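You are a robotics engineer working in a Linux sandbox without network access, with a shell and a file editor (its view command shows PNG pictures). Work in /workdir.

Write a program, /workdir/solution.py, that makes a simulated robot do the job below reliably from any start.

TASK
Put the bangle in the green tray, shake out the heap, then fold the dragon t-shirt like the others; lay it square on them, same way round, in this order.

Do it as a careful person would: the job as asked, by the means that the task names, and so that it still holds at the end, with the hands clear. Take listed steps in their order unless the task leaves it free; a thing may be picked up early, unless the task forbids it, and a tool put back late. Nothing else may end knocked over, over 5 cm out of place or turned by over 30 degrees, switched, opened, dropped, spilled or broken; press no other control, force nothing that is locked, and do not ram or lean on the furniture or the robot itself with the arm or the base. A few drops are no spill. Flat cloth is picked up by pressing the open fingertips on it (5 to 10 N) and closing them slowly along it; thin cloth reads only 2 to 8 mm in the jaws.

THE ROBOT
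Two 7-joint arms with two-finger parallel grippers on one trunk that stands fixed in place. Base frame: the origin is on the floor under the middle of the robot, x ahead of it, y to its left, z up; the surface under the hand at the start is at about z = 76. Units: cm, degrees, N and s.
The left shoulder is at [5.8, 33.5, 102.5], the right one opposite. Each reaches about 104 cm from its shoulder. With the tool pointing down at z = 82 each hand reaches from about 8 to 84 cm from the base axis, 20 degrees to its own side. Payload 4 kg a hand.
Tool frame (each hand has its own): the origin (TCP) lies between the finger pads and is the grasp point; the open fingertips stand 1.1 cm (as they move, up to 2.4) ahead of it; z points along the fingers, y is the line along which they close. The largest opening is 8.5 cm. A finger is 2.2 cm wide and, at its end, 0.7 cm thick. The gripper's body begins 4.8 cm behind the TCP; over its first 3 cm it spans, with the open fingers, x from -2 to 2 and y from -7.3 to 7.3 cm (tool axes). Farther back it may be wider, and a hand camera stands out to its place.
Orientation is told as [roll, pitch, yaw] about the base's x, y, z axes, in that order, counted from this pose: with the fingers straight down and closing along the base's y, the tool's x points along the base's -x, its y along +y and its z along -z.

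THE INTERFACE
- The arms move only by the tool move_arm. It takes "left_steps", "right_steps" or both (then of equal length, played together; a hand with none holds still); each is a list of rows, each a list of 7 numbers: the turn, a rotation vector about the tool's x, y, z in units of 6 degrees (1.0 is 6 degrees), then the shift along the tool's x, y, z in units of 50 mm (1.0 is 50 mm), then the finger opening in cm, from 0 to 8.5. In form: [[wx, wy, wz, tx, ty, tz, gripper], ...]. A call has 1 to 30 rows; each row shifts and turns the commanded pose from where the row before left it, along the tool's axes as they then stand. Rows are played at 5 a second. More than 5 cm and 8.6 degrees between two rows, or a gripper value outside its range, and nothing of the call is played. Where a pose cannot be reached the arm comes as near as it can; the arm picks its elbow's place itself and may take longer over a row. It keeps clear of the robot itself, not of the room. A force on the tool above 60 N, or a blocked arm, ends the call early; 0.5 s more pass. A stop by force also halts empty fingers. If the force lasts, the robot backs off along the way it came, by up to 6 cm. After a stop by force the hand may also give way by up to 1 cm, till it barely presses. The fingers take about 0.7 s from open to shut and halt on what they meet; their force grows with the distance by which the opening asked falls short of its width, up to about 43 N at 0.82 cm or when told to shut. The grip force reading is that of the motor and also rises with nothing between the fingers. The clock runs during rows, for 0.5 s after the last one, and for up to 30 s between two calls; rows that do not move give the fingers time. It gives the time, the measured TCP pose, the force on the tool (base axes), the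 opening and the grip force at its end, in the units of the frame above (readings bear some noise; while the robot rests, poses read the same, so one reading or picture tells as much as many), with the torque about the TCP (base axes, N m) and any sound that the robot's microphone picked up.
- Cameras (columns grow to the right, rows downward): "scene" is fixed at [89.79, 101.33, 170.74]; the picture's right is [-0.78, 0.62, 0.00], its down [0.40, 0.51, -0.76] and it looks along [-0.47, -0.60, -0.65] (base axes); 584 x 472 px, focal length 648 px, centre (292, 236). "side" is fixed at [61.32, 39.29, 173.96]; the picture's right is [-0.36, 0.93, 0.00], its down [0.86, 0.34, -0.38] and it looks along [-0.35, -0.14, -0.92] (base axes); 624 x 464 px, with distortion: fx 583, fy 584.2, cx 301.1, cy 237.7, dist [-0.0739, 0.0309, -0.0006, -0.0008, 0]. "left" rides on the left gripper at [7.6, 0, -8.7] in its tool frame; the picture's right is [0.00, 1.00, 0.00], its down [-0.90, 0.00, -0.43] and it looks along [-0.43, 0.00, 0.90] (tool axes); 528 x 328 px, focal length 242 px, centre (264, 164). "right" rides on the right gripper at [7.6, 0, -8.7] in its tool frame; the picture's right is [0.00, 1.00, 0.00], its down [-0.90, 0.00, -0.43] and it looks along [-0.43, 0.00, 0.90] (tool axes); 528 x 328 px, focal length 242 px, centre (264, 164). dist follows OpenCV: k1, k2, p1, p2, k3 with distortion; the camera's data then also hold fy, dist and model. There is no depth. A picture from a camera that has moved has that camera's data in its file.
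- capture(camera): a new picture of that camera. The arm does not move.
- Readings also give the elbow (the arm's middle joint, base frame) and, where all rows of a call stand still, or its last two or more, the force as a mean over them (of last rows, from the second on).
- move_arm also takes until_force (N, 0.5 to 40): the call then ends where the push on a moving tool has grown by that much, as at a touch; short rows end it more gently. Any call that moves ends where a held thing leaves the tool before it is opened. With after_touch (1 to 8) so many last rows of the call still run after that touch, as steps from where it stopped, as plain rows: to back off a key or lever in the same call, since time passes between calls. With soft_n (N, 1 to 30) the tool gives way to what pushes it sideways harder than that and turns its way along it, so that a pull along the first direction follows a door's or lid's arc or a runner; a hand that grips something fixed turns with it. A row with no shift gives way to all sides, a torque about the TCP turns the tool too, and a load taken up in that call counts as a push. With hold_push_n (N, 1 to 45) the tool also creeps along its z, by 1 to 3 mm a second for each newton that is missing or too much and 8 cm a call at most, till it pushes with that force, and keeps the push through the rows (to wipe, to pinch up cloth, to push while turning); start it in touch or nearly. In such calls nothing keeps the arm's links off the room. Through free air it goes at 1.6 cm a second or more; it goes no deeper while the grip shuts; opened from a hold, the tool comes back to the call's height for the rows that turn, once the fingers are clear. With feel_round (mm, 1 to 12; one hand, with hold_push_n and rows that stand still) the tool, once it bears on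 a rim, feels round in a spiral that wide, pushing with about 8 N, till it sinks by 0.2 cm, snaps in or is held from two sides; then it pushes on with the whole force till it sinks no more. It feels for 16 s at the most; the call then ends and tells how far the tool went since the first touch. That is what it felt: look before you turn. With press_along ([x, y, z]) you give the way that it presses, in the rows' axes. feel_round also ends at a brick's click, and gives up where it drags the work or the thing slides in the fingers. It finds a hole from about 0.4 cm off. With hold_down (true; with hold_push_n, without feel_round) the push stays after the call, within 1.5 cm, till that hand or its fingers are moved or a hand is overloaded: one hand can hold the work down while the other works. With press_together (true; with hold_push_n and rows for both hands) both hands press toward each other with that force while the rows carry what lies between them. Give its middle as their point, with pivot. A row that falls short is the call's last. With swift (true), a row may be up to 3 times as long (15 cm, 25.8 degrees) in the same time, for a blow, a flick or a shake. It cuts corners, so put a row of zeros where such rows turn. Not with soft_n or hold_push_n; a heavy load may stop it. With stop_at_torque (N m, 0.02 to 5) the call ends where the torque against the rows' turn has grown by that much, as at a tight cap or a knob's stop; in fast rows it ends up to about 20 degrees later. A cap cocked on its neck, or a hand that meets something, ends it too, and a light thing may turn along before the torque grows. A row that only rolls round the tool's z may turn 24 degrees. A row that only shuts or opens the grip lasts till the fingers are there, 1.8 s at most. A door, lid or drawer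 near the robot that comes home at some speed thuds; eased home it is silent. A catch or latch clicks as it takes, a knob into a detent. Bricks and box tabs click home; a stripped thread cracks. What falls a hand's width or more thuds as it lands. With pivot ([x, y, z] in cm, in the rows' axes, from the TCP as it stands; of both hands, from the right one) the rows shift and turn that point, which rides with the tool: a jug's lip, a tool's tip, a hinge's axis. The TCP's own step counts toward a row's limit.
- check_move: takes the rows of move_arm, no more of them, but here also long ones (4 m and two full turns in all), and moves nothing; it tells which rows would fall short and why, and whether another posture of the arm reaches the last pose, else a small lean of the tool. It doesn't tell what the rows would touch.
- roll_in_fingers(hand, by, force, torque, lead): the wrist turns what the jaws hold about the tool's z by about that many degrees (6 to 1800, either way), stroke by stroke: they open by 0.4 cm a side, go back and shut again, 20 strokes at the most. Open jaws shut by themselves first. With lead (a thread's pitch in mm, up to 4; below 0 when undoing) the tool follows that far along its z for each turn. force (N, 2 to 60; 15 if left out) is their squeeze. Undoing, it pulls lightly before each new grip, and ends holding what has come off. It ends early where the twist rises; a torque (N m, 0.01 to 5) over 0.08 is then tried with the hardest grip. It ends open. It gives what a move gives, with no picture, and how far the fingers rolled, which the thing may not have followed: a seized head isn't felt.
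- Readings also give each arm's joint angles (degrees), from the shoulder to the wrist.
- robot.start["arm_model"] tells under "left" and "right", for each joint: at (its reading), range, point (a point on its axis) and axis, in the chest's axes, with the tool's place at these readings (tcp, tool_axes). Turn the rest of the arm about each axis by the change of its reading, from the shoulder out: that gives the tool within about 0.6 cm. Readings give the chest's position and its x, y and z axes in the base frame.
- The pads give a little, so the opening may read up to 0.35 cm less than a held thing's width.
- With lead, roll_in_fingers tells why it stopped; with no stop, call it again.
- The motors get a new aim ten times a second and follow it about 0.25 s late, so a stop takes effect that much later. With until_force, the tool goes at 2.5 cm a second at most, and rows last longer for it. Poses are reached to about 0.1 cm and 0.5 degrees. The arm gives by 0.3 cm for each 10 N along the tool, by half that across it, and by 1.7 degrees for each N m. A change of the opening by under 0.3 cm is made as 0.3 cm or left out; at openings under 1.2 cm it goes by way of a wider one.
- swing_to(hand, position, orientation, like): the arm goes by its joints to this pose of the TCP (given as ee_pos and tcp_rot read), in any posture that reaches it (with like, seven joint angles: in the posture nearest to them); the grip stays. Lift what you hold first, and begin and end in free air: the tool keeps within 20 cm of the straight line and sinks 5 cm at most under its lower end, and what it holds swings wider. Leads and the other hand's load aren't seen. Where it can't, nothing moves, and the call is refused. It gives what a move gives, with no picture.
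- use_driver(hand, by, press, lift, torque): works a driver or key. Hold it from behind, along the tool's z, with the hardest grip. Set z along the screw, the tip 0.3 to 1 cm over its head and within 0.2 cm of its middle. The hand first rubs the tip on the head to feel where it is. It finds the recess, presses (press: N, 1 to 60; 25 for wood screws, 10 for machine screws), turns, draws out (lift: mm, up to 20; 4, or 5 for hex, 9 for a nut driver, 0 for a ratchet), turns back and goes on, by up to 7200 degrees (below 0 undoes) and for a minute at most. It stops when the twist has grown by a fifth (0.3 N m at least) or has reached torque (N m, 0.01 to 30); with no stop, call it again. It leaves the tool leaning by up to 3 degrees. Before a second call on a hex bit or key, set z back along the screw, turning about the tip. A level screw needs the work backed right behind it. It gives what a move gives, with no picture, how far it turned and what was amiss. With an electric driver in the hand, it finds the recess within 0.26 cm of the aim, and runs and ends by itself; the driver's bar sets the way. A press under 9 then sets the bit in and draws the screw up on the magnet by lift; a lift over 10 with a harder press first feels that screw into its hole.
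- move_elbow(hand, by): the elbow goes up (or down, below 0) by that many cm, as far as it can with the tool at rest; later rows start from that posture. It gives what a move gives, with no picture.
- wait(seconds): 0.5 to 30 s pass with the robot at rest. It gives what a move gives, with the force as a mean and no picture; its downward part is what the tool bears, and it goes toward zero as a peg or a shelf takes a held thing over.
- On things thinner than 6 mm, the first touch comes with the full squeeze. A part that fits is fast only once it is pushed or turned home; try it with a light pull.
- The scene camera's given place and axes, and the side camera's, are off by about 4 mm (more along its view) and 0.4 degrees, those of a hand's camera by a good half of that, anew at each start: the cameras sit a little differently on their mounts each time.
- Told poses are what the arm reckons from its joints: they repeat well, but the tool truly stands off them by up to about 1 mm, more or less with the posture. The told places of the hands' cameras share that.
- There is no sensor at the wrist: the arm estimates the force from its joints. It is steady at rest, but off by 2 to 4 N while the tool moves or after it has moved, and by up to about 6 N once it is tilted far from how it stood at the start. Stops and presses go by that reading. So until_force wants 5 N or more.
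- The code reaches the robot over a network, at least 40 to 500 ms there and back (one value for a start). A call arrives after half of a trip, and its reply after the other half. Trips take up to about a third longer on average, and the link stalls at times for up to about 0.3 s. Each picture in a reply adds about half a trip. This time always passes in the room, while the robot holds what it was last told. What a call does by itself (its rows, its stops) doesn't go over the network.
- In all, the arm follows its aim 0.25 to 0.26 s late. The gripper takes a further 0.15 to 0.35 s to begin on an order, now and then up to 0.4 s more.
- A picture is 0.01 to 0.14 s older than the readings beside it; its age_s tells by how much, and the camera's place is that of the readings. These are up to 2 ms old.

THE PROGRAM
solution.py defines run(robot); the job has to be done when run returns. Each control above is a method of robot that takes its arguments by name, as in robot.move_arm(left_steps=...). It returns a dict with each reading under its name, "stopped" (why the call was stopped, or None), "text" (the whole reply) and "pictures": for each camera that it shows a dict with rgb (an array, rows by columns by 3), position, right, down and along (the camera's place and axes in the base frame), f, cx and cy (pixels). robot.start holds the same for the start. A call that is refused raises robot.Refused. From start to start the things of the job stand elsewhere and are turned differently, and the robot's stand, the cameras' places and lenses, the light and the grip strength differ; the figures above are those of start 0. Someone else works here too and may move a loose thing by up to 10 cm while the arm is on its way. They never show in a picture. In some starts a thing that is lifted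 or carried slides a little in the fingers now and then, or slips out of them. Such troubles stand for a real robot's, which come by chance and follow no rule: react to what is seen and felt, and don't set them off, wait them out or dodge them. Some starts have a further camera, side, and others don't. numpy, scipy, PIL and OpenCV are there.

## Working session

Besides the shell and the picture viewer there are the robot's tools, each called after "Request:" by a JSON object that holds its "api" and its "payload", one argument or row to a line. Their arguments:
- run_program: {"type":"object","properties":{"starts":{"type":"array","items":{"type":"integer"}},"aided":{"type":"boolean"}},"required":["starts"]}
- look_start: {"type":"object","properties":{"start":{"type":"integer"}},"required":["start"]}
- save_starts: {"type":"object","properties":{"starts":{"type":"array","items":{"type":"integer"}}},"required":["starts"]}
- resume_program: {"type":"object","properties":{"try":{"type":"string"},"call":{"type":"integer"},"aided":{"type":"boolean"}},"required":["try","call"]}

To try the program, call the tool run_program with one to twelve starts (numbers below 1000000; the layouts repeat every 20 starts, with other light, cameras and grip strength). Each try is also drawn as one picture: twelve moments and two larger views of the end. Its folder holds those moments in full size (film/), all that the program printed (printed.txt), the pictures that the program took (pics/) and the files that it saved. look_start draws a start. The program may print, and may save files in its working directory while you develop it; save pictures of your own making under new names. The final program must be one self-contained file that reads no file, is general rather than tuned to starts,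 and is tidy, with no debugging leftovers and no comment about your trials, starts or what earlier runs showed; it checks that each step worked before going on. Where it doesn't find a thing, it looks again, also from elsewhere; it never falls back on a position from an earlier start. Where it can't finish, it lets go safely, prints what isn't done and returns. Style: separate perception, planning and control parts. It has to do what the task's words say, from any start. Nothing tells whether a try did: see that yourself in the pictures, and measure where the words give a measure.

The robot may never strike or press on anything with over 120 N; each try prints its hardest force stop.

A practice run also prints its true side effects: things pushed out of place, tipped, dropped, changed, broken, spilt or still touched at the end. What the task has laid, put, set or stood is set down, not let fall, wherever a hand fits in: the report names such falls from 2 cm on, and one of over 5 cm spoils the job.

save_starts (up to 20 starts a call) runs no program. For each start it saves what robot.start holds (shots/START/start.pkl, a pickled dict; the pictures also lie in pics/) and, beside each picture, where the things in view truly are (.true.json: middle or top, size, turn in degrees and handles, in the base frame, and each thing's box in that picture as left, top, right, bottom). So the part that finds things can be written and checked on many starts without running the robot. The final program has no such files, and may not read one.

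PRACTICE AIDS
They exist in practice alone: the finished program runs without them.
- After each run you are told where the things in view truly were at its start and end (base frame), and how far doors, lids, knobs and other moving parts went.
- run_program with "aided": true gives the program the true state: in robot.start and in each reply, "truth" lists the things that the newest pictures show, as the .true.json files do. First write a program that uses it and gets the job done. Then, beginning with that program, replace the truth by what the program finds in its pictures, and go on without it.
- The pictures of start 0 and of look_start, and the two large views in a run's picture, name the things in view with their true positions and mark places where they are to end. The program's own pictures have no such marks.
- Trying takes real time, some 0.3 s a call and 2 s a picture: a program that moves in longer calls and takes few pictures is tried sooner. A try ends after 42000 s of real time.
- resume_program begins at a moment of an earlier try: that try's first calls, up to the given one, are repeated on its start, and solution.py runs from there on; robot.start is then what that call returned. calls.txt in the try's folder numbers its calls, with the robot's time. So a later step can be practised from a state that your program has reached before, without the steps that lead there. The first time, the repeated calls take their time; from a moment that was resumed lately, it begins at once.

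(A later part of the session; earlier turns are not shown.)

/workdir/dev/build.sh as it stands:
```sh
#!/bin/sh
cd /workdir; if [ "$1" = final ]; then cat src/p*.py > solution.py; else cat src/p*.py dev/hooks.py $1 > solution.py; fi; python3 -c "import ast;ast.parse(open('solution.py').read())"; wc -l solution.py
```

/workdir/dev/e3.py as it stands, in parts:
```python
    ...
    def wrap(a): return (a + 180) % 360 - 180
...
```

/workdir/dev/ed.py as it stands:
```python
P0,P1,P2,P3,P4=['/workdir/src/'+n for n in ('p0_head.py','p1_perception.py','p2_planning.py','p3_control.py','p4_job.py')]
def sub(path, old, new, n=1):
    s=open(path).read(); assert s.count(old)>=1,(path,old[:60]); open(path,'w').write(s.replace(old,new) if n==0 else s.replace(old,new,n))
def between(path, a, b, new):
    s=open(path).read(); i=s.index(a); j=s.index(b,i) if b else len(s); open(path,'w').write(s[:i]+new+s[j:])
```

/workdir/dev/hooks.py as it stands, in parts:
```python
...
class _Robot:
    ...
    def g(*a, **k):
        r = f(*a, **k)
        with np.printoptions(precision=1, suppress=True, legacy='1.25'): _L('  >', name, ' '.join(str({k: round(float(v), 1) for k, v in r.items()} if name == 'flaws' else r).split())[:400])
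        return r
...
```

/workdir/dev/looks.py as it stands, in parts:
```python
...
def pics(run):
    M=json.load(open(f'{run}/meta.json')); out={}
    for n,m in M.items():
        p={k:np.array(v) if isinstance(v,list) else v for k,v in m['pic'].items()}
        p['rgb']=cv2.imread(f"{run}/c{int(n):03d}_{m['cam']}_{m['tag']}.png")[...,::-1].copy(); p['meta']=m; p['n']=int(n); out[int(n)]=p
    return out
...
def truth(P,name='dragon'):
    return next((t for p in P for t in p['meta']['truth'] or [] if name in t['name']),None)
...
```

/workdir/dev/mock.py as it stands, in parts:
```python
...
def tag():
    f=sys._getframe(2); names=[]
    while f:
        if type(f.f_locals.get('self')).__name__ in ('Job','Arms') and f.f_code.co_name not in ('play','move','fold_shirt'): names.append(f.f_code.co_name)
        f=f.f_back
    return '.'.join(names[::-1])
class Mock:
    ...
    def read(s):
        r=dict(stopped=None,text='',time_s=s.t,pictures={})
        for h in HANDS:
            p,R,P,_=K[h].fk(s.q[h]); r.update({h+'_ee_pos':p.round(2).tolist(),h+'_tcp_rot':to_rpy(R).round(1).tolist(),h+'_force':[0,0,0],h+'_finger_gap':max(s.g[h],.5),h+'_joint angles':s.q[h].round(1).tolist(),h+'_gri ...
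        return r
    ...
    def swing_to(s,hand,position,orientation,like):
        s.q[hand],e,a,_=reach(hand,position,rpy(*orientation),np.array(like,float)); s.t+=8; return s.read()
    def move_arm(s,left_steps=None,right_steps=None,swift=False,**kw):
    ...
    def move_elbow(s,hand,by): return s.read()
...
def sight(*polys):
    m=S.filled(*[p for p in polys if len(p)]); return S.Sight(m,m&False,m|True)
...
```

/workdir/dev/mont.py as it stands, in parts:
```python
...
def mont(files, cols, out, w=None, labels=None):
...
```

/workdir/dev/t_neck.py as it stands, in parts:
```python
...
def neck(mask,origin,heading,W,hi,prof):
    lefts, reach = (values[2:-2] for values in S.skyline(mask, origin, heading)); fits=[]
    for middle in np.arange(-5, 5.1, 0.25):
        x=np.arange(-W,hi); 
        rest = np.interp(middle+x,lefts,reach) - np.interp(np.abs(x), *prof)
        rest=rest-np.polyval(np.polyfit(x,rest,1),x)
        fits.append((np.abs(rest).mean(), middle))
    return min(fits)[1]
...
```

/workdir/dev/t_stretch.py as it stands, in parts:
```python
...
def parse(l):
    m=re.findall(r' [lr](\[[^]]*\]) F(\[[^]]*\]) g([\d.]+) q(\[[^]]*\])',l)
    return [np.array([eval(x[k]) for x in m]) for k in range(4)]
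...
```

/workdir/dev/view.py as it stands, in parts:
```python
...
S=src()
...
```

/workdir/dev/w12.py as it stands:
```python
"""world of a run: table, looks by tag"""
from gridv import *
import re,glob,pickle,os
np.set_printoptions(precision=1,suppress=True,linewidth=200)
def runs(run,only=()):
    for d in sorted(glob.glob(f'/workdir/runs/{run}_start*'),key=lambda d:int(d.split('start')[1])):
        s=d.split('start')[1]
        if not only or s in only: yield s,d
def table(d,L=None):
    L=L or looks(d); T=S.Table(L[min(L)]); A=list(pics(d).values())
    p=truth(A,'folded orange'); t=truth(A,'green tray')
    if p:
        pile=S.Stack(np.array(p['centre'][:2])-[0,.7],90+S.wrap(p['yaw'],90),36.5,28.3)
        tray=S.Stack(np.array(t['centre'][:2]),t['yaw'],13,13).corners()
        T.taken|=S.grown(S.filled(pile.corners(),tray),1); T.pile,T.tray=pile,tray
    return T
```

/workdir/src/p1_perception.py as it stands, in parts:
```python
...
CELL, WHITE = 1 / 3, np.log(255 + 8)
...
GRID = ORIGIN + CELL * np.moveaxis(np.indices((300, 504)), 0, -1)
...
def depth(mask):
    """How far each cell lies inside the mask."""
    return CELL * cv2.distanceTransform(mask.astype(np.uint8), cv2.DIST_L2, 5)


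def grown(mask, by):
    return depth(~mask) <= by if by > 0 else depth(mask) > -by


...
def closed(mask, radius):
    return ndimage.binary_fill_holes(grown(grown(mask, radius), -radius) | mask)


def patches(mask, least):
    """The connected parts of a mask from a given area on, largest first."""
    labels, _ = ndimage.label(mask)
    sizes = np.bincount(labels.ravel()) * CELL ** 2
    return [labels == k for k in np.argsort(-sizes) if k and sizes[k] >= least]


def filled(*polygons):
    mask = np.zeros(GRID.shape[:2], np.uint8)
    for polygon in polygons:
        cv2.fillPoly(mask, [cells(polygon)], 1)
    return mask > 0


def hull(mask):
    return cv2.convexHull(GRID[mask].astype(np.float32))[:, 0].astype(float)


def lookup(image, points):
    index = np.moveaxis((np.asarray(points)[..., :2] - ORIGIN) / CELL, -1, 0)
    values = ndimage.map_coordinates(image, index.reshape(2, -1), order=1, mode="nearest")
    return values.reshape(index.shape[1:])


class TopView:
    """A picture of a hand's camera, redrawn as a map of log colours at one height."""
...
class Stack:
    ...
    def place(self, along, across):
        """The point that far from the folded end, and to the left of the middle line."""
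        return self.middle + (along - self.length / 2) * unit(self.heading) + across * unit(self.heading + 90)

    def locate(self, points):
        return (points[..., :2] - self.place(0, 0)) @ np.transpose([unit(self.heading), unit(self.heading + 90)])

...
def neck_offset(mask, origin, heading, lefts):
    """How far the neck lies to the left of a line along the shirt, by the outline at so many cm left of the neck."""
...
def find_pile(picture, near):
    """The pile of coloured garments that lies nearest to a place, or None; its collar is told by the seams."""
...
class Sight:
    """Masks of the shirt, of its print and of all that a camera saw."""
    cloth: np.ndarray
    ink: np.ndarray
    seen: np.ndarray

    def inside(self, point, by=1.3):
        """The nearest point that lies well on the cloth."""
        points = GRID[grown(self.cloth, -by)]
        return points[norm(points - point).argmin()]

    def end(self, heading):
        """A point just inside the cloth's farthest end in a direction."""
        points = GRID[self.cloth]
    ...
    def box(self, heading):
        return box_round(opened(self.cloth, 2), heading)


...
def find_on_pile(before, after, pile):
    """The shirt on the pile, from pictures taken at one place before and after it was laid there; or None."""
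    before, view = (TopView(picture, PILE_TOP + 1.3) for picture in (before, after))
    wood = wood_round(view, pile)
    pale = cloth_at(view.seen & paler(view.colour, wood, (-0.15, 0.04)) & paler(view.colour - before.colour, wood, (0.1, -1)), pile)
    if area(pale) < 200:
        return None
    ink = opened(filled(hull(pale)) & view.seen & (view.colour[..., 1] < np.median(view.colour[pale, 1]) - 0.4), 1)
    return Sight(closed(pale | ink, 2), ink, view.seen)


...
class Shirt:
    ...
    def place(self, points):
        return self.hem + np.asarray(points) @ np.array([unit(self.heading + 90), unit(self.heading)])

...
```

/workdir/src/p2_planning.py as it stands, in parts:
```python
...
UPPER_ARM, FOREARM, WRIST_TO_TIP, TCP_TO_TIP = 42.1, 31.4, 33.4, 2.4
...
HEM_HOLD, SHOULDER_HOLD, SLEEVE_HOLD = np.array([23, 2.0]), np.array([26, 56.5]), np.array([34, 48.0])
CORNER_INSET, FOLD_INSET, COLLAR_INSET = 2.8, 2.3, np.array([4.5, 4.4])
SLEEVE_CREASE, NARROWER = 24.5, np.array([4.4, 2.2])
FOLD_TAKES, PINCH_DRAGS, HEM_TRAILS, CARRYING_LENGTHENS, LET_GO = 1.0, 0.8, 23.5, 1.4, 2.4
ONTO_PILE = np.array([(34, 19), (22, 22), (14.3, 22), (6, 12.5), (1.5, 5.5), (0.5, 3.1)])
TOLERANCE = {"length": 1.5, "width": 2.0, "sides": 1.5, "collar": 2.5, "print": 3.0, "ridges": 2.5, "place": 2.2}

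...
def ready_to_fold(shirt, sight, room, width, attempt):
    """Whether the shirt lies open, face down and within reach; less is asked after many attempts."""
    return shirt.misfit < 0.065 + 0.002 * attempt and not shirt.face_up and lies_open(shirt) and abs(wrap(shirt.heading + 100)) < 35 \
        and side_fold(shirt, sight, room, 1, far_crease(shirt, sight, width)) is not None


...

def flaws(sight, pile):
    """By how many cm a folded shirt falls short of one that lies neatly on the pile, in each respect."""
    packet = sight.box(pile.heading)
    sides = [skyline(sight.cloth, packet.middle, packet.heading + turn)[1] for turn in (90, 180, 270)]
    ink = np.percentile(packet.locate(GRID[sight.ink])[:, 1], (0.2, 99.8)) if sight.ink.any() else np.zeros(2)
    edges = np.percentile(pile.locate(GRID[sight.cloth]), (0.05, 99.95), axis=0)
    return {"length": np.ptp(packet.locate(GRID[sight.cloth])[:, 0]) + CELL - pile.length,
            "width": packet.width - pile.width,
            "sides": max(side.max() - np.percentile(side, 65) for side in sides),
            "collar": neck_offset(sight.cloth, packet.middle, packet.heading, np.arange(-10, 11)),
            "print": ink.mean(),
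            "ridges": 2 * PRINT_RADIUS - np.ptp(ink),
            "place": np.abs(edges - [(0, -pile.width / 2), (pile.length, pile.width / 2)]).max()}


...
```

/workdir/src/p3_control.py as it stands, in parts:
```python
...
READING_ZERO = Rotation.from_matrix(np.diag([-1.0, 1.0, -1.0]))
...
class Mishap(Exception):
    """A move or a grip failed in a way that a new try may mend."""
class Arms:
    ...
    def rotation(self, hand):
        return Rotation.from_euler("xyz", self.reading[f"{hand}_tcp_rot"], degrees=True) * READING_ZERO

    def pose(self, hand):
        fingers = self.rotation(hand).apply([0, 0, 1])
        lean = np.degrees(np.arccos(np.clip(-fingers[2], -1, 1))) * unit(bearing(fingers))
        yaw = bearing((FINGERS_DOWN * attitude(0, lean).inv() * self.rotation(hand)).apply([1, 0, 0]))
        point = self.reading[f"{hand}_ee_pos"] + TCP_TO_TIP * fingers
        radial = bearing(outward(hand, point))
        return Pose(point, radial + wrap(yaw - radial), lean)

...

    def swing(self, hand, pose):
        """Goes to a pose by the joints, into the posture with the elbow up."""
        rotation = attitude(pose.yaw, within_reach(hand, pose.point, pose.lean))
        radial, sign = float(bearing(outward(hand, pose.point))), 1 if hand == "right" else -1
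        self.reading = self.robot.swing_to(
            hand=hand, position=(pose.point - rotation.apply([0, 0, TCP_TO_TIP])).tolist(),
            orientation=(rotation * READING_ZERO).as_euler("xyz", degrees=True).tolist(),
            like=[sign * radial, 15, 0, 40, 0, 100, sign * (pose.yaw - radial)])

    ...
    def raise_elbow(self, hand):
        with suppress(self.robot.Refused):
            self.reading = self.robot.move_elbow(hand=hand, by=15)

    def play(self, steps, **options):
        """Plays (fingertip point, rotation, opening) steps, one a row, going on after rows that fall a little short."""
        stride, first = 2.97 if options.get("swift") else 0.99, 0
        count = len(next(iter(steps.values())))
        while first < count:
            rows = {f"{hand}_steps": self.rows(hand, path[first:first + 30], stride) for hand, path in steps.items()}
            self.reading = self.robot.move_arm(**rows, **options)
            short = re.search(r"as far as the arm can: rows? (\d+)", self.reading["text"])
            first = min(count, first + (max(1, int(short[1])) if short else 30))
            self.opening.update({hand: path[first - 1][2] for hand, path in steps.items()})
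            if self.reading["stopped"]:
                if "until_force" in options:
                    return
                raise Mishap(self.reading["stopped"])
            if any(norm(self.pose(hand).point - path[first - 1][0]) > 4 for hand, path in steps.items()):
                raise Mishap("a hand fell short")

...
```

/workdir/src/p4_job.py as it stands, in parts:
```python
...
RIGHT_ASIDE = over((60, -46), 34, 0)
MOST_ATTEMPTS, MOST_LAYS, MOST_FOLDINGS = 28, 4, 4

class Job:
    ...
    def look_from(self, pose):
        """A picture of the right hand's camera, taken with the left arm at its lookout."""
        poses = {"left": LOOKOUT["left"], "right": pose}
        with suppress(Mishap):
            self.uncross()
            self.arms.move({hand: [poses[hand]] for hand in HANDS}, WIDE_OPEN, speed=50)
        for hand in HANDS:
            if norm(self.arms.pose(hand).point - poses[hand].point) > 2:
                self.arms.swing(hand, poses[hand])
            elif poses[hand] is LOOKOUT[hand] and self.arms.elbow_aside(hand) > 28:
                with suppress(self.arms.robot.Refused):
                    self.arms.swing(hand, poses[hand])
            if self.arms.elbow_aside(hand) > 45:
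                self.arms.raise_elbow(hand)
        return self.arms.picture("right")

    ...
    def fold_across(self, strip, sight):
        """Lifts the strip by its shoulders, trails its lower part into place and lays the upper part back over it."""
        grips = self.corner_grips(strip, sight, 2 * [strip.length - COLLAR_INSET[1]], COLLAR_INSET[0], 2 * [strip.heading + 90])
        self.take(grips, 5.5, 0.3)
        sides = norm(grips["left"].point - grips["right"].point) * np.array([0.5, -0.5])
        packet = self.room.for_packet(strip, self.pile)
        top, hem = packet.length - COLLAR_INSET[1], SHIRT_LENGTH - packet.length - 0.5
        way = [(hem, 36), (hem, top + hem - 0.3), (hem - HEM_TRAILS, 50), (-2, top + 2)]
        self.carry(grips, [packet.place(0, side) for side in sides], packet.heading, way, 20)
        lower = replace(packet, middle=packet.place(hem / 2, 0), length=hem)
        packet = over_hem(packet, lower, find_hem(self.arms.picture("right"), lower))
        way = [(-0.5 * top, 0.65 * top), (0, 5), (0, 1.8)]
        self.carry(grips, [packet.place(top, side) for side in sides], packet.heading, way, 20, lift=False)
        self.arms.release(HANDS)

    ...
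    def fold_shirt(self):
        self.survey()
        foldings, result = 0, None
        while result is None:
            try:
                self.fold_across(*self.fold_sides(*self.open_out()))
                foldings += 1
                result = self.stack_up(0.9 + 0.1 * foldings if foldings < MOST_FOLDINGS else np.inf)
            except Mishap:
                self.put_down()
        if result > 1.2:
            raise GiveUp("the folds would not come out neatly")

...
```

View /workdir/tmp/m.png

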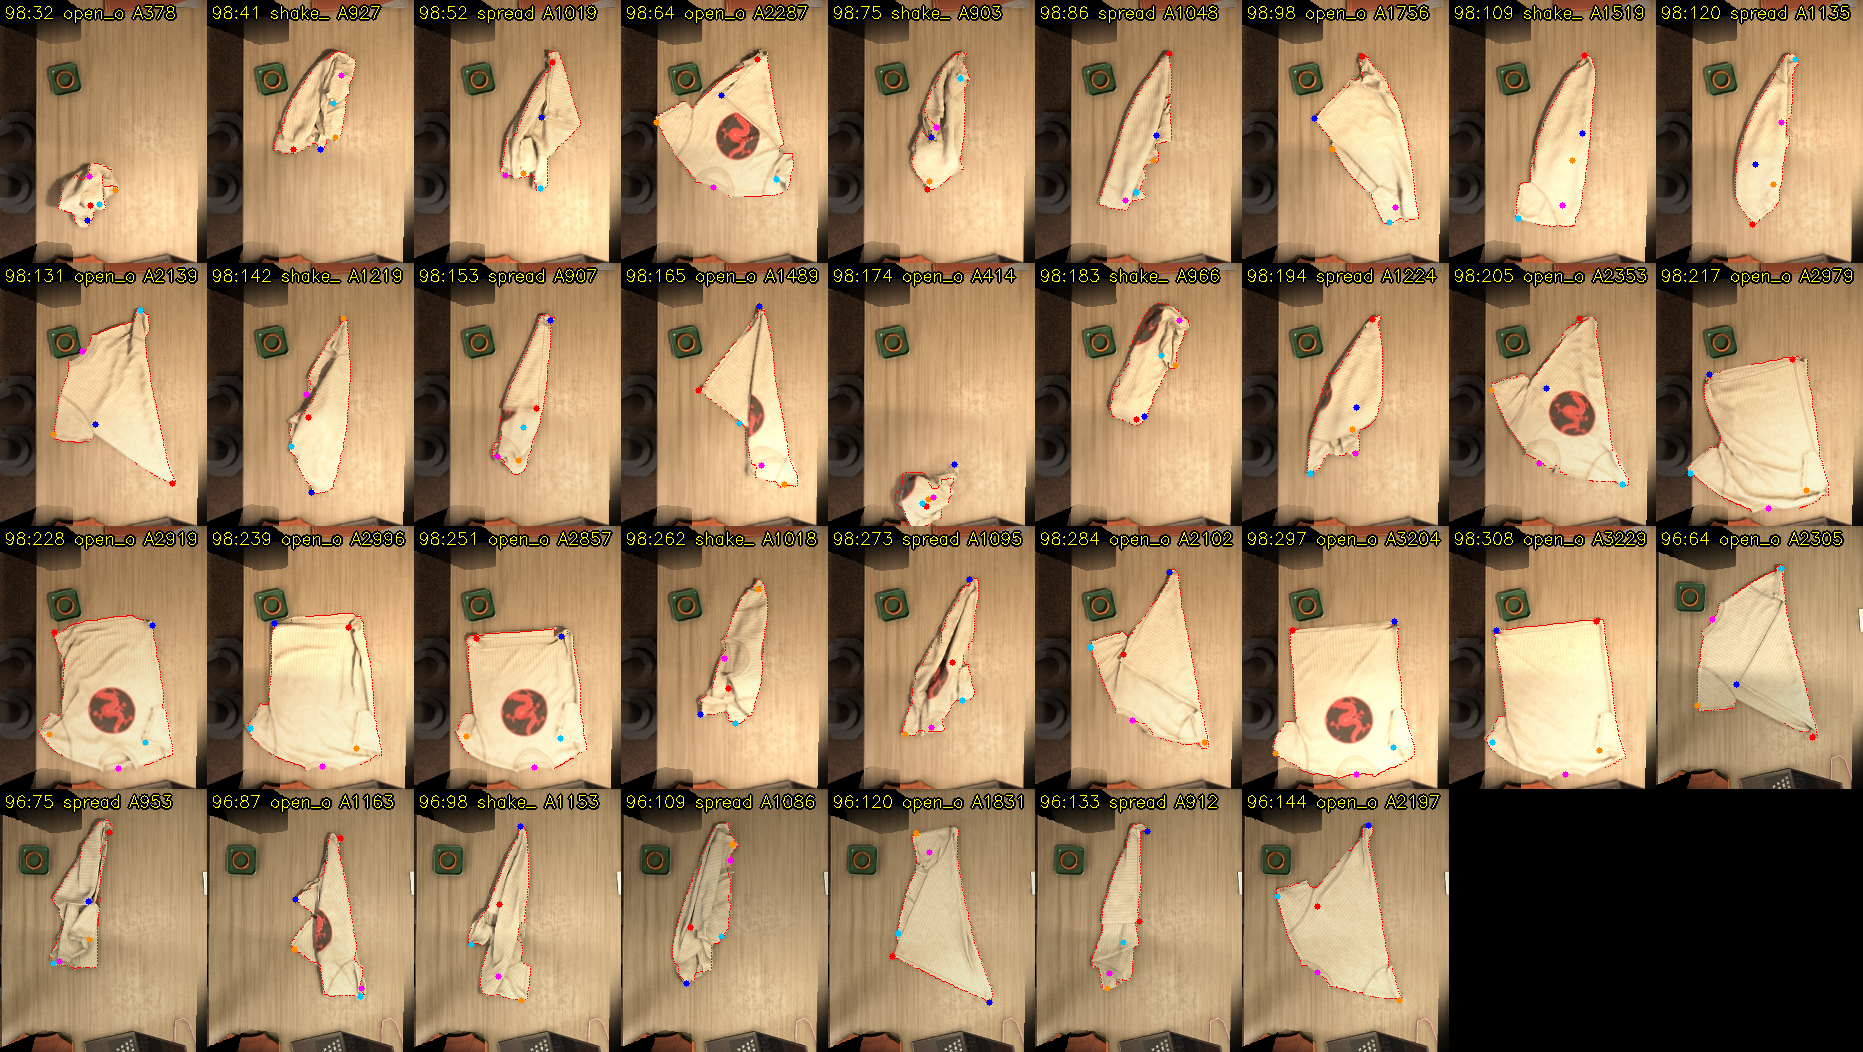

